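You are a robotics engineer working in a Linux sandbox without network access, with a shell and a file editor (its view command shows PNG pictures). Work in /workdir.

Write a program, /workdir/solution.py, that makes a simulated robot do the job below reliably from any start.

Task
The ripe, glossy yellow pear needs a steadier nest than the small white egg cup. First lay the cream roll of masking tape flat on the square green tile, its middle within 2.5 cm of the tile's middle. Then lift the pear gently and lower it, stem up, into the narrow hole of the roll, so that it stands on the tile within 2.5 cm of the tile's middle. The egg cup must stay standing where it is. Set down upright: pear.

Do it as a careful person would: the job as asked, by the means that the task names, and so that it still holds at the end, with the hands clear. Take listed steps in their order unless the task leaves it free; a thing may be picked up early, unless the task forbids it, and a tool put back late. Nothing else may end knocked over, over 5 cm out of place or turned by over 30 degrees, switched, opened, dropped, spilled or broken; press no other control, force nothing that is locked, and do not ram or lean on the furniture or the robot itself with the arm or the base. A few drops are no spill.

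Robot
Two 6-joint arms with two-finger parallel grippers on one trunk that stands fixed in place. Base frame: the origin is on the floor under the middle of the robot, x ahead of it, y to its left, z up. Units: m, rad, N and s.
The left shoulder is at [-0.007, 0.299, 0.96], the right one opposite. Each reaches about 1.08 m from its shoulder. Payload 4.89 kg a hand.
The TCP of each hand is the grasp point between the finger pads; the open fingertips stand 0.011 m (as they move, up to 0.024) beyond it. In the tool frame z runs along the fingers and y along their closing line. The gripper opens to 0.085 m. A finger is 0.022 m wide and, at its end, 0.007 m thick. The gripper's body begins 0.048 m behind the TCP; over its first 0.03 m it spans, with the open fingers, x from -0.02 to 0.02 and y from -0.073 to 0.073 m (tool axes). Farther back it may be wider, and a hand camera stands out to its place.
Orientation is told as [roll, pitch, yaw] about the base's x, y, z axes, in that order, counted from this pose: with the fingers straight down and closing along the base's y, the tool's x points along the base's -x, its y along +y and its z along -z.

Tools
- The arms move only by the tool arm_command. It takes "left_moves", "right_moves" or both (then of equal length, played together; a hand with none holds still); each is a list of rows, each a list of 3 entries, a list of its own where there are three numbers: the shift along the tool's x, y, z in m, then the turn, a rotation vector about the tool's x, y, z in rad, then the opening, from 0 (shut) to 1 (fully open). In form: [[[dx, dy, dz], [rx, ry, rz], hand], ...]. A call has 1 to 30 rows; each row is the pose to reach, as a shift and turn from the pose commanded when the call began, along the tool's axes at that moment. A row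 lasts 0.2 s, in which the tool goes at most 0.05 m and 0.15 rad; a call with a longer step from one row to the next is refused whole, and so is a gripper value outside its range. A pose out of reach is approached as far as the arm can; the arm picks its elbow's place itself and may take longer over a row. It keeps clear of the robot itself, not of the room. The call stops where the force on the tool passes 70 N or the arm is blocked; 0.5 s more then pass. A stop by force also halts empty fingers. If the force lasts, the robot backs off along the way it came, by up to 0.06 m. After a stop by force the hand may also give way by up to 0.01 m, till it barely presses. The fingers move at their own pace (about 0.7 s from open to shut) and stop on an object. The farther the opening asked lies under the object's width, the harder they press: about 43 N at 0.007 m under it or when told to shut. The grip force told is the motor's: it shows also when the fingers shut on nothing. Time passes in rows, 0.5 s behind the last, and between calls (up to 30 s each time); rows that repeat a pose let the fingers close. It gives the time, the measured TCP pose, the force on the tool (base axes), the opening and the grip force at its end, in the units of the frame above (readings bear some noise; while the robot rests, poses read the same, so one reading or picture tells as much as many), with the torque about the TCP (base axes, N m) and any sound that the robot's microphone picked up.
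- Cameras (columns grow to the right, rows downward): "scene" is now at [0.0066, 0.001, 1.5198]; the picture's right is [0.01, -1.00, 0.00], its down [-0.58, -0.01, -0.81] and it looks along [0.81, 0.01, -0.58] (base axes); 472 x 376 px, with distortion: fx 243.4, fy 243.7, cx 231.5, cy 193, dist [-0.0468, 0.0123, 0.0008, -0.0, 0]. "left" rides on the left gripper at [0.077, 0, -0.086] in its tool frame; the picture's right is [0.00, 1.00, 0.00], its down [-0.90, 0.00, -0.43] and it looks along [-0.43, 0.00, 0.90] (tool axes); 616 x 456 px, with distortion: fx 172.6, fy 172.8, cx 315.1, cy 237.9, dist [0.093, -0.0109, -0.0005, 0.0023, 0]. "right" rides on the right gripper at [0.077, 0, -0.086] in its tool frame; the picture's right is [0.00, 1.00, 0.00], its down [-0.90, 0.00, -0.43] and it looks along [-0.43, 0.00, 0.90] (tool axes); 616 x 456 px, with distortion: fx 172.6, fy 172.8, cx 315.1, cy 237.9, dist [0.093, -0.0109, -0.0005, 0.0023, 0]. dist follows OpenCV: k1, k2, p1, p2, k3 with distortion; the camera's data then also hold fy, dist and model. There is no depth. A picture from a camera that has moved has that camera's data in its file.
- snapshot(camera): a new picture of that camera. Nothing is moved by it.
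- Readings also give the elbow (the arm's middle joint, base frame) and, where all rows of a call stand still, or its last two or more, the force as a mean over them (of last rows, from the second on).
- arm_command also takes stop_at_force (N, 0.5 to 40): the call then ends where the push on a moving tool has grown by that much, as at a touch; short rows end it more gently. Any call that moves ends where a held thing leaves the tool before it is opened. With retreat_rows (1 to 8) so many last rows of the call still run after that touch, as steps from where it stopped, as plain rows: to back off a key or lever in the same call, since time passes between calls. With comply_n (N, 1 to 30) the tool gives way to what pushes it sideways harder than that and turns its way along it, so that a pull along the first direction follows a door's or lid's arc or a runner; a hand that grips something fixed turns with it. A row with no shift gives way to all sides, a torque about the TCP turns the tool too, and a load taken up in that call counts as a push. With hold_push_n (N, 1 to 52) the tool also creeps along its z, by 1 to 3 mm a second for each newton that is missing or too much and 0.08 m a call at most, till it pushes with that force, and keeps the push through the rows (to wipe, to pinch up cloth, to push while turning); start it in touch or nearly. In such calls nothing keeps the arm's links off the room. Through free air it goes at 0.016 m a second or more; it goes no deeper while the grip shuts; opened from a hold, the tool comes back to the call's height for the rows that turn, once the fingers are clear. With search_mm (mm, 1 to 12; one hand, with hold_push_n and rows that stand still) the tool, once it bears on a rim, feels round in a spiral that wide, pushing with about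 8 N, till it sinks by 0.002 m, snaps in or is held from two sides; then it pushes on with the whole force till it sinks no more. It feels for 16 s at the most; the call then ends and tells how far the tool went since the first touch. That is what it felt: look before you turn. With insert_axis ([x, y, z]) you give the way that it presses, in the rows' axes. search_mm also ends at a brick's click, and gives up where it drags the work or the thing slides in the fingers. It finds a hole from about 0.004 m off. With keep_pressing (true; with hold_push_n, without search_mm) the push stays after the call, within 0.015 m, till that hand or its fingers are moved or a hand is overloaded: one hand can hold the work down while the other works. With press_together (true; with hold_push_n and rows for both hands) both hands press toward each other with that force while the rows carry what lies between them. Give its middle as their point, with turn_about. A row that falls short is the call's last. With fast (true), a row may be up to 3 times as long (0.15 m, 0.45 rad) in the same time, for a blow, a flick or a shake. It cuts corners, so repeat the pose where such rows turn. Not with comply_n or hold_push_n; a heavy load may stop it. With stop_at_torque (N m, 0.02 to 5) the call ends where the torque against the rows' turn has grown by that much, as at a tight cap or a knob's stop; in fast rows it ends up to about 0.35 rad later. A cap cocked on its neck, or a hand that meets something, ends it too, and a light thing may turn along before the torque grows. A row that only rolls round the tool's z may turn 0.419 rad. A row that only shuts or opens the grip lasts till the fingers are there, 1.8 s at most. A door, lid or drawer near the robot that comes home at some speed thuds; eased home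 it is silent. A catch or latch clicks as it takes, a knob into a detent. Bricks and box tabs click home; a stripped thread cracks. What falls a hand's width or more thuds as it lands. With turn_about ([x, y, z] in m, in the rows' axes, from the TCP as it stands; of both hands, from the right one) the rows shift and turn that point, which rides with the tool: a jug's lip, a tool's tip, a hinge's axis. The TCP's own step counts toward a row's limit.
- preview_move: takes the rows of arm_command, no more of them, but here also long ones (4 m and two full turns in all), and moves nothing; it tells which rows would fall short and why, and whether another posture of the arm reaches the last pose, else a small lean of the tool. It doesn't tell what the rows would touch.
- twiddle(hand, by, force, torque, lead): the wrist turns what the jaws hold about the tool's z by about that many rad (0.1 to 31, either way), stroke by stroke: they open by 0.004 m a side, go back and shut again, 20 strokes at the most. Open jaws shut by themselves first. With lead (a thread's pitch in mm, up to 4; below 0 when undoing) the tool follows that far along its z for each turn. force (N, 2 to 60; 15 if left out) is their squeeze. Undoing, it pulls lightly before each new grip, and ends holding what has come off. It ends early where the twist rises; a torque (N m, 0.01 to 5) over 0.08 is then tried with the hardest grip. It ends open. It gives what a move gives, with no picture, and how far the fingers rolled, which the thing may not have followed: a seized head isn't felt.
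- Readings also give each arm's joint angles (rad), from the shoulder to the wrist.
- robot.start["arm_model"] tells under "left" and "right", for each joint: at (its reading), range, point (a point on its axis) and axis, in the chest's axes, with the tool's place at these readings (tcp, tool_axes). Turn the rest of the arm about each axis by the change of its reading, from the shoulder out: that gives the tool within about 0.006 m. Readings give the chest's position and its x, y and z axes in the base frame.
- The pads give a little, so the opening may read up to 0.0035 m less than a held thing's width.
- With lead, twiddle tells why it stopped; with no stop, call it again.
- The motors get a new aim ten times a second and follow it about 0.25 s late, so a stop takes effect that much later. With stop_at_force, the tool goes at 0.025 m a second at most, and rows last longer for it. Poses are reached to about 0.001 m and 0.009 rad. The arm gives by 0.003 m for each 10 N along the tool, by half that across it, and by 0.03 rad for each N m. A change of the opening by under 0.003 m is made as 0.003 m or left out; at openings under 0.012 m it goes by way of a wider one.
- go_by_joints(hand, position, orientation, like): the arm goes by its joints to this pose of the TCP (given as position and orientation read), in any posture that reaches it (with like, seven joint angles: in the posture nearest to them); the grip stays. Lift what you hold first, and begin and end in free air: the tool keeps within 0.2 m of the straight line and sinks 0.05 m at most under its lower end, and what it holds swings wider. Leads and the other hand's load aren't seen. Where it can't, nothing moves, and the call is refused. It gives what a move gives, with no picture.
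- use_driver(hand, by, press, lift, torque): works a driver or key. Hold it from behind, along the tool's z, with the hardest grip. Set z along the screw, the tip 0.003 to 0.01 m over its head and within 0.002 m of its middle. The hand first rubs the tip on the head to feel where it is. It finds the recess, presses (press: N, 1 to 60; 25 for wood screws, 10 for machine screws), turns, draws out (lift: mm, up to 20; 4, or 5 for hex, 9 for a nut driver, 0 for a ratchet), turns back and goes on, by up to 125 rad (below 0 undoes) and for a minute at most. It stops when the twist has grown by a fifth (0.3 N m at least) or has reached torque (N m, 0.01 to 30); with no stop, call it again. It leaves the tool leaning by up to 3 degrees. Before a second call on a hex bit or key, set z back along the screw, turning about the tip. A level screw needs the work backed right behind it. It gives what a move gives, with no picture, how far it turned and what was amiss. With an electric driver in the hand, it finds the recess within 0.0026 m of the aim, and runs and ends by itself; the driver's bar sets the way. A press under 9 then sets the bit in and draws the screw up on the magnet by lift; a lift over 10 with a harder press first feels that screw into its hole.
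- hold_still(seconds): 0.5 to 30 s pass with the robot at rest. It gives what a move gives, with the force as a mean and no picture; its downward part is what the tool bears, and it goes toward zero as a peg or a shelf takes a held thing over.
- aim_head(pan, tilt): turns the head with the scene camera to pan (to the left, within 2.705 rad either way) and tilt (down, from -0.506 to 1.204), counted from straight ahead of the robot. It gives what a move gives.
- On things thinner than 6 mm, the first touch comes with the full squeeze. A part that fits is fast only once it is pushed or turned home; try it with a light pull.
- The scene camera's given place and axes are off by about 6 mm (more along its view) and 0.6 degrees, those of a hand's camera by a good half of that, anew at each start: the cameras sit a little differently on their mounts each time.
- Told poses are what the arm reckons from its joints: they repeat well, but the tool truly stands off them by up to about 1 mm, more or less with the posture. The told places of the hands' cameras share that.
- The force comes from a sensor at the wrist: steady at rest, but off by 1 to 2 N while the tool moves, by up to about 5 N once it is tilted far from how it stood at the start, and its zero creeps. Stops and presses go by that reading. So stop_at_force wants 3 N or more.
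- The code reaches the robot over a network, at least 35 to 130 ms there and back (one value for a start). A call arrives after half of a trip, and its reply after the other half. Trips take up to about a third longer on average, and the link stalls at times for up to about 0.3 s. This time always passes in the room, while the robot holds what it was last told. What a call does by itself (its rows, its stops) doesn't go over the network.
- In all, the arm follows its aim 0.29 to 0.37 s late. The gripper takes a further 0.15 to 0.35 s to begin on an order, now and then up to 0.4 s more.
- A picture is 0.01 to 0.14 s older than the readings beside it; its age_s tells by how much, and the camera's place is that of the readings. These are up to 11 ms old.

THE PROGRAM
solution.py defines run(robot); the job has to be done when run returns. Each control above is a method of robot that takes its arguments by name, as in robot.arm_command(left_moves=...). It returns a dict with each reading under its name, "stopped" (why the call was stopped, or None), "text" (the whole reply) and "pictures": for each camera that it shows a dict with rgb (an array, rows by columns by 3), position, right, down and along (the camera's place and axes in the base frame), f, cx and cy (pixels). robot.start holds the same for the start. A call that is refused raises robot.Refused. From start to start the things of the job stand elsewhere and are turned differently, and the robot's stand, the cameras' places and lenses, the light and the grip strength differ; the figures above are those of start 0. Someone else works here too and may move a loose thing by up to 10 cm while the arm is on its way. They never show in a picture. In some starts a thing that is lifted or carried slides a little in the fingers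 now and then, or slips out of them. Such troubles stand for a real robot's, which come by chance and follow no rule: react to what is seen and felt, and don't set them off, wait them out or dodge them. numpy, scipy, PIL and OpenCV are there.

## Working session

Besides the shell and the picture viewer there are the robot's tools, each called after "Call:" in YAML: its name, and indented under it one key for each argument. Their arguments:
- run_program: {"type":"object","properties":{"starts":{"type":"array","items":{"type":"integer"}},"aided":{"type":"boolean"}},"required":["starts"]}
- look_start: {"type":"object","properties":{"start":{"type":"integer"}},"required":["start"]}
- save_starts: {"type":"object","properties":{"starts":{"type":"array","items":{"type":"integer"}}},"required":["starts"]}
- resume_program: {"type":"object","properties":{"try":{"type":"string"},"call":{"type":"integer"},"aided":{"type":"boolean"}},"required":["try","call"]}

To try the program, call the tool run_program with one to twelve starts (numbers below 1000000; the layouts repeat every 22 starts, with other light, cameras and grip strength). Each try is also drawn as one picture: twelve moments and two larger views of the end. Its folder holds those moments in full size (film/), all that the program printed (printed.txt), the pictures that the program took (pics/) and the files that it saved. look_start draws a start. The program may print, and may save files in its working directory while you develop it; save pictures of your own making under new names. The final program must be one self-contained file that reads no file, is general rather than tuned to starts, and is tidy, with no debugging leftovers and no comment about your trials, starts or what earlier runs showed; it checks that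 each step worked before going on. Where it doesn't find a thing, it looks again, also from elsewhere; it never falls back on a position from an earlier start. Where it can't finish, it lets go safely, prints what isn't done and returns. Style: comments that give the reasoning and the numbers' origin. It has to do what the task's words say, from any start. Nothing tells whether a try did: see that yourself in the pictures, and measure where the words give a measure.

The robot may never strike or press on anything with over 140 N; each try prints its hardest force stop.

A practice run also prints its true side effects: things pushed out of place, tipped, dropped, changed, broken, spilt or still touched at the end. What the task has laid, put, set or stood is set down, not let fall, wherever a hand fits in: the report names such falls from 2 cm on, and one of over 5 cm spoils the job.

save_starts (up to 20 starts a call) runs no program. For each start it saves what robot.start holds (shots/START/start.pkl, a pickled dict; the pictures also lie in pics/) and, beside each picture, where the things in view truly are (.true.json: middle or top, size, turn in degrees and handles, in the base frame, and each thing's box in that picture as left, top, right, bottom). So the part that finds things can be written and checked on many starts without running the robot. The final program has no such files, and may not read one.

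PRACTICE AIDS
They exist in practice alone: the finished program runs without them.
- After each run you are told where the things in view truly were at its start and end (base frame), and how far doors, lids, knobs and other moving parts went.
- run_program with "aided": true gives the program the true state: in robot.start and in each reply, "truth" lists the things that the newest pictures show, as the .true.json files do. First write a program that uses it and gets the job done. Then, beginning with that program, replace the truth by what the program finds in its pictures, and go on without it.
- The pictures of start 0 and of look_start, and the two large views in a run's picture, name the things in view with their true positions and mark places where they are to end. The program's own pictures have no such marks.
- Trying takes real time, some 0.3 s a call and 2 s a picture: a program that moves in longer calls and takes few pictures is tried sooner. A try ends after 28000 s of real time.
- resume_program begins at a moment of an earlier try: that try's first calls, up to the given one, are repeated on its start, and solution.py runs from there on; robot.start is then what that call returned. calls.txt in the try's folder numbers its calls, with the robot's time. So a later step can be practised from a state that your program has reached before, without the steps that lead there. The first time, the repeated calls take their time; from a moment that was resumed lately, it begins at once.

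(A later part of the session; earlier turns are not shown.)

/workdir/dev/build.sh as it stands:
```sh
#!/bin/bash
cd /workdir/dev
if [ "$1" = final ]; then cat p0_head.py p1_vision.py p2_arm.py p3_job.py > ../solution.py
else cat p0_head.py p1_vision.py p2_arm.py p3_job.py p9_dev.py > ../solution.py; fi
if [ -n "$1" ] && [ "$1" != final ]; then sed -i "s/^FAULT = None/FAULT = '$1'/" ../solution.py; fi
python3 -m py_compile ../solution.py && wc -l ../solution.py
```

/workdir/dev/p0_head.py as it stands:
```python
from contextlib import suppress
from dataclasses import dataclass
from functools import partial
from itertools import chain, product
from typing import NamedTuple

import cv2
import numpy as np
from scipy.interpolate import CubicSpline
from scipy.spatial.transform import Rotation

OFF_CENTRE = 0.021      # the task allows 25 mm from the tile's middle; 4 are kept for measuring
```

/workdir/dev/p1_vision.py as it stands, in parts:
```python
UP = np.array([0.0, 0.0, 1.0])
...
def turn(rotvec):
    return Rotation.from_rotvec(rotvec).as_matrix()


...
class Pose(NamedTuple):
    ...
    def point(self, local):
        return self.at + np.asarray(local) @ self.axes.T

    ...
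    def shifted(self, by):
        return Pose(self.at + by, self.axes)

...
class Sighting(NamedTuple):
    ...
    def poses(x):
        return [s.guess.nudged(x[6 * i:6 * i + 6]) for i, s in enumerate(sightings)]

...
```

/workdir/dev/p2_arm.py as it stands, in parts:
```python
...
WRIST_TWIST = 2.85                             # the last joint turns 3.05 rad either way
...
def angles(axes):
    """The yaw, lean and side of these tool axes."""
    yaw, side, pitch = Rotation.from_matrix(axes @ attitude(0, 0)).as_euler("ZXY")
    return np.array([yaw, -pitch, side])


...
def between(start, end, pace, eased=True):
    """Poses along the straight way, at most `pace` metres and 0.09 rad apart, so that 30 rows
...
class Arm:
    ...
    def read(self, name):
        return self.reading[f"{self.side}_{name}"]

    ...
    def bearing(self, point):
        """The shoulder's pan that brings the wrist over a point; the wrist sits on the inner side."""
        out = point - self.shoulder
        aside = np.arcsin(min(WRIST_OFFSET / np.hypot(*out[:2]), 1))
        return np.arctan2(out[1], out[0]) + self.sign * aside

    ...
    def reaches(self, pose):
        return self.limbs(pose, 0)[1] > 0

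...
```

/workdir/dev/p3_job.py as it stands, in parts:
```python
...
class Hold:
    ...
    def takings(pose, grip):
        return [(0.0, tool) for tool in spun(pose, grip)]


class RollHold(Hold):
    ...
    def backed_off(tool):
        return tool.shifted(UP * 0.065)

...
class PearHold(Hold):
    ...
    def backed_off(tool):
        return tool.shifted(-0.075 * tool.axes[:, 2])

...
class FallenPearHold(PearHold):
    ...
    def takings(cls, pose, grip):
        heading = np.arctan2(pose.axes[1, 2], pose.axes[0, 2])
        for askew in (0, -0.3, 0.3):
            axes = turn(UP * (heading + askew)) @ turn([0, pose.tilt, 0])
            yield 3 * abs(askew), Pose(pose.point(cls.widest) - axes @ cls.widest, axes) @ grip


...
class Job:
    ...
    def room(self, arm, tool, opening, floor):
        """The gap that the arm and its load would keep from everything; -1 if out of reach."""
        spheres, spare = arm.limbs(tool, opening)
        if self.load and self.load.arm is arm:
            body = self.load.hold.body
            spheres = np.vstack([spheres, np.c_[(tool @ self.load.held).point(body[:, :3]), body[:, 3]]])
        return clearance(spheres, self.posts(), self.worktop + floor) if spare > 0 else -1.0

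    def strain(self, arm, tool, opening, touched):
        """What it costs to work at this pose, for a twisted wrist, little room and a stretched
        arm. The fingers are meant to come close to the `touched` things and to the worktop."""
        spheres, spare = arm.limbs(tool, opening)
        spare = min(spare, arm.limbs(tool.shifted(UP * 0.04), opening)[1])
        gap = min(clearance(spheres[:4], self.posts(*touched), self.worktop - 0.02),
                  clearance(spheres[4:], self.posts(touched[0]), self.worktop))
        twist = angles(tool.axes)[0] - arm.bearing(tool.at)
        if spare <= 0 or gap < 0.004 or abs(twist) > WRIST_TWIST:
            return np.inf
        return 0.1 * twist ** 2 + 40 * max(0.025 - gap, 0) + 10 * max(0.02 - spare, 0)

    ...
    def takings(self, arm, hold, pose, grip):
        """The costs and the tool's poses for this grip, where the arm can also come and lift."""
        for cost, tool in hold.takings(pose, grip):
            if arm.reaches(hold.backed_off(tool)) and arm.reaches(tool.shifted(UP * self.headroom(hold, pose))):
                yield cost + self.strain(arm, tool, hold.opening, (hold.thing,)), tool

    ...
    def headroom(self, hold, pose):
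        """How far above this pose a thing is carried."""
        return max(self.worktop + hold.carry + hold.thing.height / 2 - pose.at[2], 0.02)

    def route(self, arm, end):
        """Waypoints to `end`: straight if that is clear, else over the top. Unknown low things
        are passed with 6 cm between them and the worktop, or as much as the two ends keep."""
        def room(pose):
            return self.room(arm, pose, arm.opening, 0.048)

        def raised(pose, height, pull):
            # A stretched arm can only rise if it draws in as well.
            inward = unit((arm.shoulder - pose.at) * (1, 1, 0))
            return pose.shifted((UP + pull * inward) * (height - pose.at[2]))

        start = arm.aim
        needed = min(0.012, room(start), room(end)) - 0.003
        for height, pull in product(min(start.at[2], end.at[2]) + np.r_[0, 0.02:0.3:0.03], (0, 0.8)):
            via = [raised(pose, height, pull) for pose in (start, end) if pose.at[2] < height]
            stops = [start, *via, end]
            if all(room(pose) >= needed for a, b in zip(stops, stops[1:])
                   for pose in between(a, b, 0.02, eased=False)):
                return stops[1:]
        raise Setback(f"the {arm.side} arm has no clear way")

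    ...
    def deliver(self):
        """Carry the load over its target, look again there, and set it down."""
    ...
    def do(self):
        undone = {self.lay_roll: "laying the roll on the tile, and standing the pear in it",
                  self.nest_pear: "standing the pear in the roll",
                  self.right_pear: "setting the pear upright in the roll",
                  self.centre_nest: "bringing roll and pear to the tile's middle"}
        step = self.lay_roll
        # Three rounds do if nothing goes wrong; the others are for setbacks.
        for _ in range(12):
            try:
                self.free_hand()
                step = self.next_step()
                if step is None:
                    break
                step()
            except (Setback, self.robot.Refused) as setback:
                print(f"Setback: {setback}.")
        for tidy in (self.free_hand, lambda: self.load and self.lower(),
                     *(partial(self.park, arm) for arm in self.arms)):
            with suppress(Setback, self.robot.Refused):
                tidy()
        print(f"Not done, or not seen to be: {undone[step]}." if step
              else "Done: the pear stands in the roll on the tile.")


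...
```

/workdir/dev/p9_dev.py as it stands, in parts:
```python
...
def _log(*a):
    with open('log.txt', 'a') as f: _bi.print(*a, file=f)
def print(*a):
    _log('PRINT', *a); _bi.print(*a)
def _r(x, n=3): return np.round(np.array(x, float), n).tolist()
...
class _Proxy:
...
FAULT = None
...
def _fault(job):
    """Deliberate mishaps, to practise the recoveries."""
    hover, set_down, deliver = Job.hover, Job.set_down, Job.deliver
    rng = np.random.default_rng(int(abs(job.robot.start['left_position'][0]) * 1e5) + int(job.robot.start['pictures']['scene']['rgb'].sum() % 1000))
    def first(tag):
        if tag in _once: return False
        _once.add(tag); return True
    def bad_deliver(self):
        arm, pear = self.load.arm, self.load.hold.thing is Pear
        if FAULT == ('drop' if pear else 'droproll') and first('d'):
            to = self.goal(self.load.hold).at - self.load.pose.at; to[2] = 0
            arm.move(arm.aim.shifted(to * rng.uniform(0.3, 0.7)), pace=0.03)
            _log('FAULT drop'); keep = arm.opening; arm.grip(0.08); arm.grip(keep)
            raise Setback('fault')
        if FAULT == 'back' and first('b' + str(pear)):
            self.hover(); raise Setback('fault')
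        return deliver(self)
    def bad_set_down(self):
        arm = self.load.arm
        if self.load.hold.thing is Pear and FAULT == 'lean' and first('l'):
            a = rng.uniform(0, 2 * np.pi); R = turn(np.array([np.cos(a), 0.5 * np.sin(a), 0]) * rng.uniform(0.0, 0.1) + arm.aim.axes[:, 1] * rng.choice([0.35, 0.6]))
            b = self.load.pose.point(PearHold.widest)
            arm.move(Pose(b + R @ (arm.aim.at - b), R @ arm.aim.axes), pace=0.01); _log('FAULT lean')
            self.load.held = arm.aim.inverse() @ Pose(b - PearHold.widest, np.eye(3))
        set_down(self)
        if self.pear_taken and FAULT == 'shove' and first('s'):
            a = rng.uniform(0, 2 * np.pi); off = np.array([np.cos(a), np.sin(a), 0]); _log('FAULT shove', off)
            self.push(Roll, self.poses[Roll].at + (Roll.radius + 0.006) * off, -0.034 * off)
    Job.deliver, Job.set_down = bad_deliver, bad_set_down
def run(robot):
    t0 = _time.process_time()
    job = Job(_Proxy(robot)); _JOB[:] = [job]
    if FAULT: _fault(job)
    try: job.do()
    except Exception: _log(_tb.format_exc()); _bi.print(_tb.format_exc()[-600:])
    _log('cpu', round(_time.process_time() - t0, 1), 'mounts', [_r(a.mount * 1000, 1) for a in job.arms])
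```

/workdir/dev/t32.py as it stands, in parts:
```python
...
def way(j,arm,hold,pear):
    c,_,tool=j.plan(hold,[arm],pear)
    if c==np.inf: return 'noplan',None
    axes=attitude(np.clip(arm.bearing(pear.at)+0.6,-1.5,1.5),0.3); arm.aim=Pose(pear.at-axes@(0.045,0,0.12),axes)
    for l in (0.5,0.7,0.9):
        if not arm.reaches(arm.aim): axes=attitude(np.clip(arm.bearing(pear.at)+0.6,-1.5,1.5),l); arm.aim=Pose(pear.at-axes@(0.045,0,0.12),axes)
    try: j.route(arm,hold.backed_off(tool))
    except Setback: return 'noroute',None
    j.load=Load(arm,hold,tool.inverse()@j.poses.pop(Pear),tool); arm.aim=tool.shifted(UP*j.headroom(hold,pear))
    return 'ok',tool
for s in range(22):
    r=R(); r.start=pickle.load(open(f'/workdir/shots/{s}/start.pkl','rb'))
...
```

```bash
cd /workdir/dev; sed -i 's/0.02:0.3:0.03\], (0, 0.8))/0.02:0.3:0.03], (0, 0.8, 2))/' p3_job.py; python3 t32.py | tail -32
```

```text
4 [0.83, -0.31] -1.3 0.17 0.18  take noroute
5 [0.79, -0.25] -2.8 0.08 0.16 turn noplan take noplan
6 [0.81, -0.22] -0.5 0.18 0.15 turn ok take noroute
6 [0.81, -0.13] -1.5 0.25 0.1 turn noplan take noroute
7 [0.88, -0.28] -1.9 0.07 0.32 turn noplan take noplan
7 [0.78, -0.11] 0.4 0.25 0.12 turn ok take noroute
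7 [0.88, -0.22] -1.4 0.1 0.27 turn ok take noroute
8 [0.83, -0.15] -2.6 0.1 0.15 turn ok unhandy take noplan
10 [0.87, -0.13] 1.8 0.09 0.22 turn noroute take noplan
10 [0.84, -0.05] 2.8 0.11 0.22 turn ok take noroute
11 [0.83, -0.21] 1.5 0.07 0.11 turn ok take noroute
11 [0.83, -0.22] 1.7 0.07 0.12 turn ok take noroute
11 [0.73, -0.13] -1.4 0.18 0.1 turn noplan take noplan
13 [0.82, -0.22] -2.3 0.2 0.1 turn noplan take noplan
13 [0.87, -0.48] -0.1 0.06 0.34 turn noplan take noplan
15 [0.76, -0.43] -2.9 0.07 0.27 turn noplan take noplan
16 [0.9, -0.18] 1.5 0.27 0.1 turn ok take noroute
16 [0.88, -0.23] 0.6 0.22 0.13 turn ok take noroute
16 [0.82, -0.26] -0.5 0.16 0.15 turn ok take noroute
17 [0.81, -0.11] 2.5 0.23 0.09 turn ok take noroute
17 [0.75, -0.18] -1.1 0.22 0.1  take noroute
17 [0.94, -0.25] 1.0 0.07 0.28 turn ok take noroute
18 [0.85, -0.21] -0.4 0.23 0.18 turn ok take noroute
18 [0.82, -0.2] -2.8 0.26 0.15 turn ok take noroute
18 [0.79, -0.17] -0.4 0.3 0.11 turn ok take noroute
20 [0.98, -0.38] -0.8 0.07 0.4 turn ok take noroute
20 [1.13, -0.43] 1.5 0.09 0.53 turn noplan take noplan
20 [0.87, -0.28] -0.6 0.23 0.25 turn ok take noroute
21 [0.87, -0.14] -1.0 0.09 0.16 turn ok take noroute
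21 [0.84, -0.11] -2.2 0.11 0.12 turn noplan take noplan
21 [0.88, -0.1] -1.6 0.12 0.15 turn ok unhandy take noroute
Counter({'turn ok take ok tilt0': 67, ' take ok tilt0': 22, 'turn ok take noroute': 21, 'turn noplan take noplan': 13, ' take noroute': 3, 'turn ok unhandy take noplan': 2, 'turn noplan take noroute': 1, 'turn noroute take noplan': 1, 'turn noplan take ok tilt0': 1, 'turn ok unhandy take noroute': 1}) 92.15939784049988
```

```bash
cd /workdir/dev; python3 - <<'E'
s=open('t32.py').read()
s=s.replace("    except Setback: return 'noroute',None","""    except Setback:
        end=hold.backed_off(tool); rm=lambda p:round(j.room(arm,p,0.085,0.048),3)
        print('   ',np.round(angles(arm.aim.axes),1).tolist(),np.round(angles(end.axes),1).tolist(),np.round(end.at,2).tolist(),rm(arm.aim),rm(end),'rise',[rm(end.shifted(UP*h)) for h in (0.01,0.02,0.05,0.1,0.2)],'hi',[rm(p) for p in between(arm.aim.shifted((-.1,0,.15)),end.shifted((-.1,0,.15)),0.02,False)][::4])
        return 'noroute',None""").replace("range(22)","(16,17,18,4)")
open('t33.py','w').write(s)
E
python3 t33.py
```

```text
16 [0.83, -0.21] -2.8 0.21 0.1 turn noplan take noplan
    [0.7, 0.3, 0.0] [-1.2, -1.2, 0.0] [0.79, -0.3, 0.98] 0.043 -0.002 rise [0.005, 0.005, 0.01, -1.0, -1.0] hi [0.19, 0.178, 0.165, 0.149, 0.134, 0.122, 0.109]
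17 [0.77, -0.23] -0.4 0.19 0.15 turn ok take noroute
    [0.7, 0.3, 0.0] [-1.3, -1.2, 0.0] [0.84, -0.28, 0.98] 0.043 -0.005 rise [0.003, 0.005, 0.01, -1.0, -1.0] hi [0.19, 0.179, 0.166, -1.0, -1.0, -1.0, 0.112]
17 [0.85, -0.13] -0.5 0.2 0.14 turn ok take noroute
    [0.6, 0.3, 0.0] [-1.3, -1.2, 0.0] [0.82, -0.33, 0.98] 0.043 -0.002 rise [0.005, 0.005, 0.01, 0.055, -1.0] hi [0.19, 0.179, 0.166, 0.151, -1.0, 0.124, 0.112]
18 [0.81, -0.25] -0.5 0.24 0.19 turn ok take noroute
    [0.6, 0.3, -0.0] [-1.3, -1.2, 0.0] [0.85, -0.32, 0.98] 0.043 -0.002 rise [-1.0, -1.0, -1.0, -1.0, -1.0] hi [0.19, 0.179, 0.166, -1.0, -1.0, -1.0, 0.112]
18 [0.91, -0.23] -0.5 0.17 0.25 turn ok take noroute
4 [0.76, -0.26] 0.4 0.21 0.1 turn noplan take noplan
Counter({'turn ok take ok tilt0': 11, ' take ok tilt0': 7, 'turn ok take noroute': 4, 'turn noplan take noplan': 2}) 18.085683584213257
```

```bash
cd /workdir/dev; python3 - <<'E'
s=open('p3_job.py').read()
def rep(a,b):
    global s
    assert a in s, a
    s=s.replace(a,b)
rep('''        twist = angles(tool.axes)[0] - arm.bearing(tool.at)
        if spare <= 0 or gap < 0.004 or abs(twist) > WRIST_TWIST:
''','''        pan = arm.bearing(tool.at)
        twist = angles(tool.axes)[0] - pan
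        # With the fingers pointing along the elbow's axis, the wrist would be in its dead point.
        sideways = tool.axes[:, 2] @ turn(UP * pan)[:, 1]
        if spare <= 0 or gap < 0.004 or abs(twist) > WRIST_TWIST or abs(sideways) > 0.7:
''')
open('p3_job.py','w').write(s)
E
python3 t32.py | tail -32
```

```text
1 [0.92, -0.2] -0.6 0.11 0.12 turn ok unhandy take ok tilt40
1 [0.96, -0.21] -0.7 0.08 0.15 turn ok unhandy take noplan
1 [0.98, -0.22] 0.5 0.06 0.17 turn ok unhandy take noplan
2 [0.7, -0.19] 1.3 0.16 0.14 turn ok take noroute
3 [0.75, -0.12] -0.9 0.25 0.11 turn ok take noroute
4 [0.81, -0.4] -0.2 0.08 0.24 turn noplan take noplan
4 [0.67, -0.26] 1.2 0.24 0.1 turn ok take noroute
4 [0.74, -0.4] 0.2 0.09 0.23 turn ok take noroute
4 [0.74, -0.33] 1.2 0.15 0.16 turn ok take noroute
5 [0.79, -0.25] -2.8 0.08 0.16 turn noplan take noplan
6 [0.81, -0.22] -0.5 0.18 0.15 turn ok take noroute
6 [0.81, -0.13] -1.5 0.25 0.1 turn noplan take noplan
7 [0.88, -0.28] -1.9 0.07 0.32 turn noplan take noplan
7 [0.78, -0.11] 0.4 0.25 0.12 turn ok take noroute
8 [0.83, -0.15] -2.6 0.1 0.15 turn ok unhandy take noplan
9 [0.65, -0.31] 1.6 0.27 0.18 turn ok take noroute
10 [0.87, -0.13] 1.8 0.09 0.22 turn noroute take noplan
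11 [0.83, -0.21] 1.5 0.07 0.11 turn ok take noroute
11 [0.84, -0.19] -0.8 0.06 0.09 turn ok take noroute
11 [0.73, -0.13] -1.4 0.18 0.1 turn noplan take noplan
13 [0.82, -0.22] -2.3 0.2 0.1 turn noplan take noplan
13 [0.81, -0.4] -0.8 0.08 0.25 turn ok take noroute
13 [0.87, -0.48] -0.1 0.06 0.34 turn noplan take noplan
13 [0.81, -0.29] -0.7 0.15 0.14 turn ok take noroute
14 [0.78, -0.27] 0.6 0.12 0.13 turn ok take noroute
15 [0.76, -0.43] -2.9 0.07 0.27 turn noplan take noplan
17 [0.75, -0.18] -1.1 0.22 0.1 turn ok take noroute
18 [0.79, -0.17] -0.4 0.3 0.11 turn ok take noroute
20 [0.98, -0.38] -0.8 0.07 0.4 turn ok unhandy take noplan
20 [1.13, -0.43] 1.5 0.09 0.53 turn noplan take noplan
21 [0.84, -0.11] -2.2 0.11 0.12 turn noplan take noplan
Counter({'turn ok take ok tilt0': 76, ' take ok tilt0': 17, 'turn ok take noroute': 16, 'turn noplan take noplan': 14, 'turn ok unhandy take noplan': 4, 'turn ok unhandy take ok tilt0': 2, 'turn ok unhandy take ok tilt40': 1, 'turn noroute take noplan': 1, 'turn noplan take ok tilt0': 1}) 89.93073964118958
```

```bash
cd /workdir/dev; sed -i 's/(16,17,18,4)/(2,3,4,6,7,13,17)/' t33.py; python3 t33.py | grep -B1 noroute | grep rise
```

```text
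    [0.7, 0.3, 0.0] [0.6, -1.0, -0.0] [0.66, -0.21, 1.0] 0.043 0.0 rise [0.0, -1.0, -1.0, -1.0, -1.0] hi [0.188, 0.167, 0.147, 0.128]
    [0.6, 0.3, 0.0] [-0.4, -1.1, 0.0] [0.69, -0.32, 0.99] 0.043 0.003 rise [0.003, 0.003, -1.0, -1.0, -1.0] hi [0.189, 0.172, 0.156, 0.138, 0.122]
    [0.5, 0.3, 0.0] [-0.5, -1.0, 0.0] [0.7, -0.39, 1.0] 0.043 0.0 rise [0.0, 0.0, -1.0, -1.0, -1.0] hi [0.19, 0.173, 0.155, 0.138, 0.122]
    [0.8, 0.3, 0.0] [-0.7, -1.1, 0.0] [0.73, -0.23, 0.99] 0.043 0.003 rise [0.003, 0.003, -1.0, -1.0, -1.0] hi [0.19, 0.175, 0.162, 0.145, 0.131, 0.117]
    [0.5, 0.3, 0.0] [-1.0, -1.2, 0.0] [0.73, -0.44, 0.98] 0.043 -0.002 rise [0.003, 0.003, 0.009, -1.0, -1.0] hi [0.19, 0.176, 0.157, 0.14, 0.125, 0.11]
    [0.6, 0.3, 0.0] [-0.4, -1.2, 0.0] [0.68, -0.29, 0.98] 0.043 -0.002 rise [-1.0, -1.0, -1.0, -1.0, -1.0] hi [0.189, 0.17, 0.152, 0.133, 0.115]
```

```bash
cd /workdir/dev; python3 - <<'E'
s=open('p3_job.py').read()
def rep(a,b):
    global s
    assert a in s, a
    s=s.replace(a,b)
rep('''        for cost, tool in hold.takings(pose, grip):
            if arm.reaches(hold.backed_off(tool)) and arm.reaches(tool.shifted(UP * self.headroom(hold, pose))):
''','''        rise = UP * self.headroom(hold, pose)
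        for cost, tool in hold.takings(pose, grip):
            if arm.reaches(tool.shifted(rise)) and arm.reaches(hold.backed_off(tool).shifted(rise)):
''')
rep("for askew in (0, -0.3, 0.3):","for askew in (0, -0.25, 0.25, -0.5, 0.5):")
rep("yield 3 * abs(askew),","yield 6 * askew ** 2,")
open('p3_job.py','w').write(s)
E
python3 t32.py | tail -32; ./build.sh drop
```

```text
0 [0.77, -0.14] -0.8 0.08 0.09 turn noplan take noplan
0 [0.78, -0.25] -0.3 0.06 0.09 turn noplan take noplan
0 [0.79, -0.15] 2.3 0.06 0.11 turn noplan take noplan
1 [0.94, -0.14] 1.8 0.11 0.13 turn noplan take noplan
1 [0.92, -0.2] -0.6 0.11 0.12 turn ok unhandy take ok tilt40
1 [0.96, -0.21] -0.7 0.08 0.15 turn ok unhandy take noplan
1 [0.98, -0.22] 0.5 0.06 0.17 turn ok unhandy take noplan
5 [0.79, -0.25] -2.8 0.08 0.16 turn noplan take noplan
6 [0.81, -0.13] -1.5 0.25 0.1 turn noplan take noplan
8 [0.83, -0.15] -2.6 0.1 0.15 turn ok unhandy take noplan
10 [0.78, -0.15] 1.5 0.18 0.13 turn ok take ok tilt40
11 [0.84, -0.19] -0.8 0.06 0.09 turn noplan take noplan
11 [0.73, -0.13] -1.4 0.18 0.1 turn noplan take noplan
13 [0.82, -0.22] -2.3 0.2 0.1 turn noplan take noplan
14 [0.78, -0.27] 0.6 0.12 0.13 turn ok take ok tilt40
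15 [0.76, -0.43] -2.9 0.07 0.27 turn noplan take noplan
17 [0.94, -0.25] 1.0 0.07 0.28 turn noplan take noplan
20 [1.13, -0.43] 1.5 0.09 0.53 turn noplan take noplan
Counter({'turn ok take ok tilt0': 90, ' take ok tilt0': 20, 'turn noplan take noplan': 12, 'turn ok unhandy take noplan': 3, 'turn ok unhandy take ok tilt0': 3, 'turn ok take ok tilt40': 2, 'turn ok unhandy take ok tilt40': 1, 'turn noplan take ok tilt0': 1}) 101.06203961372375
1346 ../solution.py
```

```bash
cd /workdir/dev; python3 - <<'E'
s=open('p3_job.py').read()
def rep(a,b):
    global s
    assert a in s, a
    s=s.replace(a,b)
rep('''        step = self.lay_roll
        # Three rounds do if nothing goes wrong; the others are for setbacks.
        for _ in range(12):
''','''        step, setbacks = self.lay_roll, []
        # Three rounds do if nothing goes wrong. A setback that keeps coming back won't go away.
        for _ in range(14):
''')
rep('''                print(f"Setback: {setback}.")
''','''                print(f"Setback: {setback}.")
                setbacks.append(str(setback))
                if setbacks.count(str(setback)) == 4:
                    break
''')
open('p3_job.py','w').write(s)
E
./build.sh drop
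```

```text
1349 ../solution.py
```

Call:
run_program:
  starts: [54,59,61,62,64,65]
  aided: true

```text
start 54: the program ran to its end; ended at 351 s after 171 calls; force stops 0; side effects: pear was let fall 2 cm into its place; picture: runs/031_start54/film.png
truly, at the start (base frame, m): masking tape roll middle [0.596, 0.325, 0.947], turned 0.0 degrees; wall tile middle [0.653, -0.171, 0.924], turned -175.0 degrees; pear middle [0.946, -0.071, 1.028], turned -150.0 degrees; egg cup middle [0.942, -0.073, 0.951], turned -151.0 degrees; steel scourer middle [0.684, 0.22, 0.942]
truly, at the end (base frame, m): masking tape roll middle [0.652, -0.169, 0.953], turned -57.0 degrees; wall tile middle [0.653, -0.171, 0.924], turned -175.0 degrees; pear middle [0.651, -0.17, 0.977], turned 127.0 degrees; egg cup middle [0.942, -0.074, 0.951], turned -151.0 degrees
truly, parts that move: tap spout turns from -45 (shut) to 50 (open) degrees: 0 at the start, 0 to 0 on the way, 0 at the end; tap lever turns from 0 (shut) to 28 (open) degrees: -0 at the start, -0 to -0 on the way, -0 at the end; upper sink drawer slides from 0 (shut) to 380 (open) mm: 0 at the start, 0 to 0 on the way, 0 at the end
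Setback: fault.
Setback: the right arm has no clear way.
Done: the pear stands in the roll on the tile.

start 59: the program ran to its end; ended at 321 s after 145 calls; force stops 0; side effects: none; picture: runs/031_start59/film.png
truly, at the start (base frame, m): masking tape roll middle [0.596, 0.275, 0.947], turned 0.0 degrees; wall tile middle [0.609, -0.211, 0.924], turned 64.0 degrees; pear middle [0.751, -0.366, 1.028], turned -35.0 degrees; egg cup middle [0.755, -0.369, 0.951], turned -36.0 degrees; steel scourer middle [0.684, 0.17, 0.942]
truly, at the end (base frame, m): masking tape roll middle [0.608, -0.209, 0.953], turned -56.0 degrees; wall tile middle [0.609, -0.211, 0.924], turned 64.0 degrees; pear middle [0.605, -0.211, 0.977], turned 52.0 degrees; egg cup middle [0.755, -0.369, 0.951], turned -36.0 degrees
truly, parts that move: tap spout turns from -45 (shut) to 50 (open) degrees: 0 at the start, 0 to 0 on the way, 0 at the end; tap lever turns from 0 (shut) to 28 (open) degrees: -0 at the start, -0 to -0 on the way, -0 at the end; upper sink drawer slides from 0 (shut) to 380 (open) mm: 0 at the start, 0 to 0 on the way, 0 at the end
Setback: fault.
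Done: the pear stands in the roll on the tile.

start 61: the program ran to its end; ended at 262 s after 132 calls; force stops 0; side effects: pear was dropped, not set down; pear was let fall 9 cm into its place; picture: runs/031_start61/film.png
truly, at the start (base frame, m): masking tape roll middle [0.646, 0.275, 0.947], turned 0.0 degrees; wall tile middle [0.72, -0.088, 0.924], turned 98.0 degrees; pear middle [0.934, -0.308, 1.028], turned -120.0 degrees; egg cup middle [0.931, -0.313, 0.951], turned -121.0 degrees
truly, at the end (base frame, m): masking tape roll middle [0.718, -0.084, 0.953], turned -44.0 degrees; wall tile middle [0.72, -0.088, 0.924], turned 98.0 degrees; pear middle [0.799, -0.09, 0.948], turned 143.0 degrees; egg cup middle [0.932, -0.313, 0.951], turned -121.0 degrees
truly, parts that move: tap spout turns from -45 (shut) to 50 (open) degrees: 0 at the start, 0 to 0 on the way, 0 at the end; tap lever turns from 0 (shut) to 28 (open) degrees: -0 at the start, -0 to -0 on the way, -0 at the end; upper sink drawer slides from 0 (shut) to 380 (open) mm: 0 at the start, 0 to 0 on the way, 0 at the end
Setback: fault.
Setback: the right hand has no way to take the pear.
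Setback: the right hand has no way to take the pear.
Setback: the right hand has no way to take the pear.
Setback: the right hand has no way to take the pear.
Not done, or not seen to be: standing the pear in the roll.

start 62: the program ran to its end; ended at 331 s after 152 calls; force stops 0; side effects: none; picture: runs/031_start62/film.png
truly, at the start (base frame, m): masking tape roll middle [0.596, 0.325, 0.947], turned 0.0 degrees; wall tile middle [0.71, -0.09, 0.924], turned 28.0 degrees; pear middle [1.028, -0.356, 1.028], turned -166.0 degrees; egg cup middle [1.023, -0.357, 0.951], turned -167.0 degrees
truly, at the end (base frame, m): masking tape roll middle [0.709, -0.088, 0.953], turned -35.0 degrees; wall tile middle [0.71, -0.09, 0.924], turned 28.0 degrees; pear middle [0.707, -0.09, 0.977], turned 128.0 degrees; egg cup middle [1.024, -0.356, 0.951], turned -167.0 degrees
truly, parts that move: tap spout turns from -45 (shut) to 50 (open) degrees: 0 at the start, 0 to 0 on the way, 0 at the end; tap lever turns from 0 (shut) to 28 (open) degrees: -0 at the start, -0 to -0 on the way, -0 at the end; upper sink drawer slides from 0 (shut) to 380 (open) mm: 0 at the start, 0 to 0 on the way, 0 at the end; kettle lid turns from 0 (shut) to 82 (open) degrees: -0 at the start, -0 to -0 on the way, -0 at the end
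Setback: fault.
Done: the pear stands in the roll on the tile.

start 64: the program ran to its end; ended at 296 s after 136 calls; force stops 0; side effects: none; picture: runs/031_start64/film.png
truly, at the start (base frame, m): masking tape roll middle [0.696, 0.275, 0.947], turned 0.0 degrees; wall tile middle [0.752, -0.055, 0.924], turned 92.0 degrees; pear middle [1.037, -0.429, 1.028], turned 49.0 degrees; egg cup middle [1.04, -0.425, 0.951], turned 48.0 degrees
truly, at the end (base frame, m): masking tape roll middle [0.741, -0.066, 0.953], turned -29.0 degrees; wall tile middle [0.753, -0.055, 0.924], turned 92.0 degrees; pear middle [0.74, -0.068, 0.977], turned 102.0 degrees; egg cup middle [1.04, -0.425, 0.951], turned 48.0 degrees
truly, parts that move: tap spout turns from -45 (shut) to 50 (open) degrees: 0 at the start, 0 to 0 on the way, 0 at the end; tap lever turns from 0 (shut) to 28 (open) degrees: -0 at the start, -0 to -0 on the way, -0 at the end; upper sink drawer slides from 0 (shut) to 380 (open) mm: 0 at the start, 0 to 0 on the way, 0 at the end; kettle lid turns from 0 (shut) to 82 (open) degrees: -0 at the start, -0 to -0 on the way, -0 at the end
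Setback: fault.
Done: the pear stands in the roll on the tile.

start 65: the program ran to its end; ended at 328 s after 151 calls; force stops 0; side effects: none; picture: runs/031_start65/film.png
truly, at the start (base frame, m): masking tape roll middle [0.696, 0.275, 0.947], turned 0.0 degrees; wall tile middle [0.742, -0.044, 0.926], turned 104.0 degrees; pear middle [0.878, -0.227, 1.028], turned 136.0 degrees; egg cup middle [0.874, -0.223, 0.951], turned 136.0 degrees
truly, at the end (base frame, m): masking tape roll middle [0.741, -0.042, 0.955], turned -29.0 degrees; wall tile middle [0.742, -0.044, 0.926], turned 104.0 degrees; pear middle [0.739, -0.043, 0.978], turned -175.0 degrees; egg cup middle [0.874, -0.223, 0.951], turned 136.0 degrees
truly, parts that move: tap spout turns from -45 (shut) to 50 (open) degrees: 0 at the start, 0 to 0 on the way, 0 at the end; tap lever turns from 0 (shut) to 28 (open) degrees: -0 at the start, -0 to -0 on the way, -0 at the end; upper sink drawer slides from 0 (shut) to 380 (open) mm: 0 at the start, 0 to 0 on the way, 0 at the end
Setback: fault.
Done: the pear stands in the roll on the tile.
```

```bash
cd /workdir/runs; grep -n "Setback: fault" -A400 031_start64/log.txt | grep "truth\|PRINT\|<deliver\|put_back\|right_pear" | grep -v "release\|snap"| cut -c1-190 | tail -22; echo; grep -n "no clear way" -B6 031_start54/log.txt | cut -c1-170
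cd ../dev; python3 - <<'E'
s=open('p9_dev.py').read()
s=s.replace('''    Job.deliver, Job.set_down = bad_deliver, bad_set_down
''','''    Job.deliver, Job.set_down = bad_deliver, bad_set_down
    if FAULT == 'moved':
        def jog(self, thing):
            a = rng.uniform(0, 2 * np.pi); d = 0.1 * np.array([np.cos(a), np.sin(a), 0]) * rng.choice([0.3, 0.6, 1]); _log('FAULT moved', thing.name, _r(d))
            self.poses[thing] = self.poses[thing].shifted(d)
            if thing is Pear: self.cup = self.cup + d
        line_up, find = Job.line_up, Job.find
        def bad_line_up(self, hold, arm, views):
            if first('lu' + hold.thing.name): jog(self, hold.thing)
            return line_up(self, hold, arm, views)
        def bad_find(self, arm, thing):
            if first('f' + thing.name): jog(self, thing)
            return find(self, arm, thing)
        def bad_deliver2(self):
            if first('d' + self.load.hold.thing.name): jog(self, self.load.hold.target)
            return deliver(self)
        Job.line_up, Job.find, Job.deliver = bad_line_up, bad_find, bad_deliver2
''')
open('p9_dev.py','w').write(s)
E
./build.sh moved
```

```text
93:PRINT Setback: fault.
102-      truth pear [0.921, -0.336, 0.947] 108
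165-      truth pear [0.922, -0.336, 1.048] 108
166-99 t208 R move<go<hover<deliver n30 [0.813, -0.169, 1.05] [0.15, -0.21, -0.74] F [-0.2, -0.6, -2.4] w 0.0592 19.9 
167-100 t214 R move<go<hover<deliver n23 [0.744, -0.059, 1.046] [0.4, -0.92, -0.03] F [-0.8, 0.4, -1.6] w 0.0592 19.2 
169-      truth pear [0.751, -0.051, 1.049] 4
171-102 t215 R move<set_down<bad_set_down<deliver n1 [0.743, -0.059, 1.046] [0.4, -0.92, -0.03] F [-1.1, -0.1, -1.5] w 0.0592 20.0 
172-103 t219 R feel<set_down<bad_set_down<deliver n15 [0.743, -0.059, 1.002] [0.4, -0.92, -0.03] F [-0.6, 1.1, -1.8] w 0.0592 19.3 
173-104 t221 R feel<set_down<bad_set_down<deliver n4 [0.743, -0.059, 0.999] [0.4, -0.92, -0.03] F [-0.9, 0.2, 0.9] w 0.0592 19.3 stopped in row 4 (right hand): the force on the tool changed 
181-112 t234 R let_go<set_down<bad_set_down<deliver n8 [0.687, -0.087, 1.045] [0.4, -0.92, -0.03] F [-1.3, 0.5, 0.0] w 0.0797 0.0 
184-      truth masking tape roll [0.746, -0.064, 0.953] 0
185-      truth pear [0.747, -0.063, 0.979] 10
205-121 t252 R grip<push<right_pear n1 [0.709, -0.121, 1.082] [0.0, -0.8, 1.01] F [-2.0, 1.8, 0.3] w 0.0 17.7 
206-122 t256 R move<go<push<right_pear n17 [0.791, -0.043, 1.074] [-0.0, 0.0, 0.48] F [-0.5, 0.6, -0.4] w 0.0 18.1 
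207-123 t260 R feel<push<right_pear n17 [0.791, -0.043, 1.023] [-0.0, 0.0, 0.48] F [-1.1, 0.6, -0.1] w 0.0 17.8 
208-124 t264 R feel<push<right_pear n18 [0.768, -0.055, 1.024] [-0.0, -0.0, 0.48] F [0.5, 0.4, -0.3] w 0.0 17.9 
209-125 t267 R move<push<right_pear n8 [0.778, -0.05, 1.074] [-0.0, 0.0, 0.48] F [-0.5, 0.2, -0.6] w 0.0 17.9 
210-126 t272 R move<park<push<right_pear n20 [0.4, -0.48, 1.22] [0.0, -0.0, 0.0] F [-0.1, 0.7, -0.8] w 0.0 18.1 
211-127 t274 R grip<push<right_pear n1 [0.4, -0.48, 1.22] [0.0, -0.0, 0.0] F [-0.3, 0.9, -0.9] w 0.0848 0.1 
214-      truth masking tape roll [0.741, -0.066, 0.953] 0
215-      truth pear [0.74, -0.068, 0.977] 0
238-PRINT Done: the pear stands in the roll on the tile.

203-      fit Pear [0.805, -0.1, 0.948] [0.98, 0.8, 0.89] err [0.3, -1.7, -0.0] tilt 106:104
204-      fit Pear [0.8, -0.111, 0.948] [0.43, 0.38, 0.48] err [-5.5, -12.8, -0.1] tilt 107:104
205-      fit Pear [0.804, -0.124, 0.947] [0.31, 0.55, 0.54] err [-1.1, -25.9, -0.8] tilt 111:104
206-      fit Pear [0.819, -0.127, 0.944] [0.34, 0.83, 0.36] err [14.4, -29.0, -3.7] tilt 128:104
207-      fit Pear [0.826, -0.123, 0.946] [0.73, 0.75, 0.47] err [21.4, -24.8, -2.4] tilt 124:104
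208-122 t249 R grip<take<nest_pear n1 [0.836, -0.088, 1.096] [-0.0, -0.1, 0.82] F [1.0, 0.9, -0.3] w 0.0847 0.1 
209:PRINT Setback: the right arm has no clear way.
1365 ../solution.py
```

Call:
run_program:
  starts: [66,67,68,69,70]
  aided: true

```text
start 66: the program ran to its end; ended at 192 s after 101 calls; force stops 0; side effects: pear was let fall 2 cm into its place; picture: runs/032_start66/film.png
truly, at the start (base frame, m): masking tape roll middle [0.696, 0.225, 0.947], turned 0.0 degrees; wall tile middle [0.698, -0.194, 0.924], turned 167.0 degrees; pear middle [0.816, -0.199, 1.028], turned -46.0 degrees; egg cup middle [0.82, -0.203, 0.951], turned -47.0 degrees; steel scourer middle [0.784, 0.12, 0.942]
truly, at the end (base frame, m): masking tape roll middle [0.697, -0.195, 0.953], turned 29.0 degrees; wall tile middle [0.698, -0.194, 0.924], turned 167.0 degrees; pear middle [0.699, -0.195, 0.977], turned -44.0 degrees; egg cup middle [0.82, -0.202, 0.951], turned -46.0 degrees
truly, parts that move: tap spout turns from -45 (shut) to 50 (open) degrees: 0 at the start, 0 to 0 on the way, 0 at the end; tap lever turns from 0 (shut) to 28 (open) degrees: -0 at the start, -0 to -0 on the way, -0 at the end; bucket handle turns from 0 (shut) to 252 (open) degrees: -0 at the start, -0 to -0 on the way, -0 at the end; upper sink drawer slides from 0 (shut) to 380 (open) mm: 0 at the start, 0 to 0 on the way, 0 at the end
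Setback: the pear is no longer where it was.
Done: the pear stands in the roll on the tile.

start 67: the program ran to its end; ended at 180 s after 98 calls; force stops 0; side effects: none; picture: runs/032_start67/film.png
truly, at the start (base frame, m): masking tape roll middle [0.646, 0.225, 0.947], turned 0.0 degrees; wall tile middle [0.812, -0.168, 0.924], turned 111.0 degrees; pear middle [1.028, -0.194, 1.028], turned 11.0 degrees; egg cup middle [1.033, -0.193, 0.951], turned 11.0 degrees
truly, at the end (base frame, m): masking tape roll middle [0.811, -0.169, 0.953], turned 33.0 degrees; wall tile middle [0.812, -0.168, 0.924], turned 111.0 degrees; pear middle [0.812, -0.171, 0.977], turned 18.0 degrees; egg cup middle [1.033, -0.193, 0.951], turned 11.0 degrees
truly, parts that move: tap spout turns from -45 (shut) to 50 (open) degrees: 0 at the start, 0 to 0 on the way, 0 at the end; upper sink drawer slides from 0 (shut) to 380 (open) mm: 0 at the start, 0 to 0 on the way, 0 at the end; tap lever turns from 0 (shut) to 28 (open) degrees: -0 at the start, -0 to -0 on the way, -0 at the end
Setback: the pear is no longer where it was.
Done: the pear stands in the roll on the tile.

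start 68: the program ran to its end; ended at 343 s after 180 calls; force stops 0; side effects: none; picture: runs/032_start68/film.png
truly, at the start (base frame, m): masking tape roll middle [0.596, 0.275, 0.947], turned 0.0 degrees; wall tile middle [0.808, -0.102, 0.924], turned 22.0 degrees; pear middle [0.699, -0.354, 1.028], turned 54.0 degrees; egg cup middle [0.702, -0.35, 0.951], turned 53.0 degrees
truly, at the end (base frame, m): masking tape roll middle [0.807, -0.103, 0.953], turned -31.0 degrees; wall tile middle [0.808, -0.102, 0.924], turned 22.0 degrees; pear middle [0.809, -0.105, 0.977], turned 68.0 degrees; egg cup middle [0.702, -0.351, 0.951], turned 53.0 degrees
truly, parts that move: tap spout turns from -45 (shut) to 50 (open) degrees: 0 at the start, 0 to 0 on the way, 0 at the end; tap lever turns from 0 (shut) to 28 (open) degrees: -0 at the start, -0 to -0 on the way, -0 at the end; bucket handle turns from 0 (shut) to 252 (open) degrees: -0 at the start, -0 to -0 on the way, -0 at the end; upper sink drawer slides from 0 (shut) to 380 (open) mm: 0 at the start, 0 to 0 on the way, 0 at the end
Setback: the roll is no longer where it was.
Setback: the left hand can't reach the place for the roll.
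Setback: the pear is no longer where it was.
Setback: the roll is no longer where it was.
Done: the pear stands in the roll on the tile.

start 69: the program ran to its end; ended at 189 s after 99 calls; force stops 0; side effects: none; picture: runs/032_start69/film.png
truly, at the start (base frame, m): masking tape roll middle [0.646, 0.325, 0.947], turned 0.0 degrees; wall tile middle [0.673, -0.03, 0.924], turned 54.0 degrees; pear middle [0.945, -0.27, 1.028], turned 58.0 degrees; egg cup middle [0.948, -0.266, 0.951], turned 57.0 degrees; steel scourer middle [0.734, 0.22, 0.942]
truly, at the end (base frame, m): masking tape roll middle [0.672, -0.029, 0.953], turned -28.0 degrees; wall tile middle [0.673, -0.03, 0.924], turned 54.0 degrees; pear middle [0.672, -0.031, 0.977], turned 82.0 degrees; egg cup middle [0.948, -0.266, 0.951], turned 58.0 degrees
truly, parts that move: tap spout turns from -45 (shut) to 50 (open) degrees: 0 at the start, 0 to 0 on the way, 0 at the end; tap lever turns from 0 (shut) to 28 (open) degrees: -0 at the start, -0 to -0 on the way, -0 at the end; upper sink drawer slides from 0 (shut) to 380 (open) mm: 0 at the start, 0 to 0 on the way, 0 at the end
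Setback: the pear is no longer where it was.
Done: the pear stands in the roll on the tile.

start 70: the program ran to its end; ended at 156 s after 84 calls; force stops 0; side effects: none; picture: runs/032_start70/film.png
truly, at the start (base frame, m): masking tape roll middle [0.646, 0.225, 0.947], turned 0.0 degrees; wall tile middle [0.724, -0.168, 0.924], turned 162.0 degrees; pear middle [0.78, -0.481, 1.028], turned 110.0 degrees; egg cup middle [0.778, -0.476, 0.951], turned 110.0 degrees
truly, at the end (base frame, m): masking tape roll middle [0.724, -0.168, 0.953], turned 36.0 degrees; wall tile middle [0.724, -0.168, 0.924], turned 162.0 degrees; pear middle [0.726, -0.167, 0.977], turned 131.0 degrees; egg cup middle [0.778, -0.476, 0.951], turned 110.0 degrees
truly, parts that move: tap spout turns from -45 (shut) to 50 (open) degrees: 0 at the start, 0 to 0 on the way, 0 at the end; upper sink drawer slides from 0 (shut) to 380 (open) mm: 0 at the start, 0 to 0 on the way, 0 at the end
Done: the pear stands in the roll on the tile.
```

```bash
cd /workdir/dev; cp p3_job.py p3_job_v4.py; ./build.sh droproll
```

```text
1365 ../solution.py
```

Call:
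run_program:
  starts: [71,72,73,74,75]
  aided: true

```text
start 71: the program ran to its end; ended at 179 s after 94 calls; force stops 0; side effects: none; picture: runs/033_start71/film.png
truly, at the start (base frame, m): masking tape roll middle [0.646, 0.225, 0.947], turned 0.0 degrees; wall tile middle [0.68, -0.139, 0.924], turned 124.0 degrees; pear middle [0.829, -0.318, 1.028], turned 77.0 degrees; egg cup middle [0.83, -0.313, 0.951], turned 76.0 degrees; steel scourer middle [0.734, 0.12, 0.942]
truly, at the end (base frame, m): masking tape roll middle [0.679, -0.14, 0.953], turned -15.0 degrees; wall tile middle [0.68, -0.139, 0.924], turned 124.0 degrees; pear middle [0.682, -0.141, 0.977], turned 79.0 degrees; egg cup middle [0.831, -0.314, 0.951], turned 75.0 degrees
truly, parts that move: tap spout turns from -45 (shut) to 50 (open) degrees: 0 at the start, 0 to 0 on the way, 0 at the end; tap lever turns from 0 (shut) to 28 (open) degrees: -0 at the start, -0 to -0 on the way, -0 at the end; upper sink drawer slides from 0 (shut) to 380 (open) mm: 0 at the start, 0 to 0 on the way, 0 at the end
Setback: fault.
Done: the pear stands in the roll on the tile.

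start 72: the program ran to its end; ended at 184 s after 94 calls; force stops 0; side effects: none; picture: runs/033_start72/film.png
truly, at the start (base frame, m): masking tape roll middle [0.646, 0.325, 0.947], turned 0.0 degrees; wall tile middle [0.722, -0.092, 0.924], turned -130.0 degrees; pear middle [0.924, -0.357, 1.028], turned 52.0 degrees; egg cup middle [0.927, -0.353, 0.951], turned 51.0 degrees; steel scourer middle [0.734, 0.22, 0.942]
truly, at the end (base frame, m): masking tape roll middle [0.721, -0.093, 0.953], turned -25.0 degrees; wall tile middle [0.722, -0.092, 0.924], turned -130.0 degrees; pear middle [0.721, -0.093, 0.977], turned 77.0 degrees; egg cup middle [0.927, -0.354, 0.951], turned 51.0 degrees
truly, parts that move: tap spout turns from -45 (shut) to 50 (open) degrees: 0 at the start, 0 to 0 on the way, 0 at the end; tap lever turns from 0 (shut) to 28 (open) degrees: -0 at the start, -0 to -0 on the way, -0 at the end; upper sink drawer slides from 0 (shut) to 380 (open) mm: 0 at the start, 0 to 0 on the way, 0 at the end; kettle lid turns from 0 (shut) to 82 (open) degrees: -0 at the start, -0 to -0 on the way, -0 at the end
Setback: fault.
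Done: the pear stands in the roll on the tile.

start 73: the program ran to its end; ended at 183 s after 95 calls; force stops 0; side effects: pear was let fall 2 cm into its place; picture: runs/033_start73/film.png
truly, at the start (base frame, m): masking tape roll middle [0.646, 0.325, 0.947], turned 0.0 degrees; wall tile middle [0.694, -0.019, 0.924], turned 169.0 degrees; pear middle [0.95, -0.299, 1.028], turned 129.0 degrees; egg cup middle [0.946, -0.295, 0.951], turned 129.0 degrees; steel scourer middle [0.734, 0.22, 0.942]
truly, at the end (base frame, m): masking tape roll middle [0.695, -0.019, 0.953], turned -11.0 degrees; wall tile middle [0.694, -0.019, 0.924], turned 169.0 degrees; pear middle [0.697, -0.02, 0.977], turned 152.0 degrees; egg cup middle [0.947, -0.295, 0.951], turned 129.0 degrees
truly, parts that move: tap spout turns from -45 (shut) to 50 (open) degrees: 0 at the start, 0 to 0 on the way, 0 at the end; tap lever turns from 0 (shut) to 28 (open) degrees: -0 at the start, -0 to -0 on the way, -0 at the end; upper sink drawer slides from 0 (shut) to 380 (open) mm: 0 at the start, 0 to 0 on the way, 0 at the end
Setback: fault.
Done: the pear stands in the roll on the tile.

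start 74: the program ran to its end; ended at 430 s after 219 calls; force stops 0; side effects: masking tape doesn't lie flat; masking tape roll was let fall 3 cm into its place; picture: runs/033_start74/film.png
truly, at the start (base frame, m): masking tape roll middle [0.646, 0.325, 0.947], turned 0.0 degrees; wall tile middle [0.782, -0.008, 0.926], turned -32.0 degrees; pear middle [0.766, -0.225, 1.028], turned -178.0 degrees; egg cup middle [0.761, -0.225, 0.951], turned -178.0 degrees
truly, at the end (base frame, m): masking tape roll middle [0.694, 0.207, 0.97], turned -4.0 degrees; wall tile middle [0.782, -0.008, 0.926], turned -32.0 degrees; pear middle [0.766, -0.225, 1.028], turned -178.0 degrees; egg cup middle [0.761, -0.225, 0.951], turned -178.0 degrees
truly, parts that move: tap spout turns from -45 (shut) to 50 (open) degrees: 0 at the start, 0 to 0 on the way, 0 at the end; tap lever turns from 0 (shut) to 28 (open) degrees: -0 at the start, -0 to -0 on the way, -0 at the end; upper sink drawer slides from 0 (shut) to 380 (open) mm: 0 at the start, 0 to 0 on the way, 0 at the end
Setback: fault.
Setback: the roll can't be found.
Setback: the roll can't be found.
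Setback: the roll can't be found.
Setback: the roll can't be found.
Not done, or not seen to be: laying the roll on the tile, and standing the pear in it.

start 75: the program ran to its end; ended at 179 s after 95 calls; force stops 0; side effects: none; picture: runs/033_start75/film.png
truly, at the start (base frame, m): masking tape roll middle [0.646, 0.275, 0.947], turned 0.0 degrees; wall tile middle [0.721, -0.146, 0.924], turned -117.0 degrees; pear middle [0.673, -0.577, 1.028], turned 136.0 degrees; egg cup middle [0.669, -0.573, 0.951], turned 135.0 degrees
truly, at the end (base frame, m): masking tape roll middle [0.719, -0.146, 0.953], turned 9.0 degrees; wall tile middle [0.721, -0.146, 0.924], turned -117.0 degrees; pear middle [0.719, -0.148, 0.977], turned 170.0 degrees; egg cup middle [0.67, -0.574, 0.951], turned 135.0 degrees
truly, parts that move: tap spout turns from -45 (shut) to 50 (open) degrees: 0 at the start, 0 to 0 on the way, 0 at the end; tap lever turns from 0 (shut) to 28 (open) degrees: -0 at the start, -0 to -0 on the way, -0 at the end; upper sink drawer slides from 0 (shut) to 380 (open) mm: 0 at the start, 0 to 0 on the way, 0 at the end; kettle lid turns from 0 (shut) to 82 (open) degrees: -0 at the start, -0 to -0 on the way, -0 at the end; kettle switch turns from 0 (shut) to 14 (open) degrees: 0 at the start, 0 to 0 on the way, 0 at the end
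Setback: fault.
Done: the pear stands in the roll on the tile.
```

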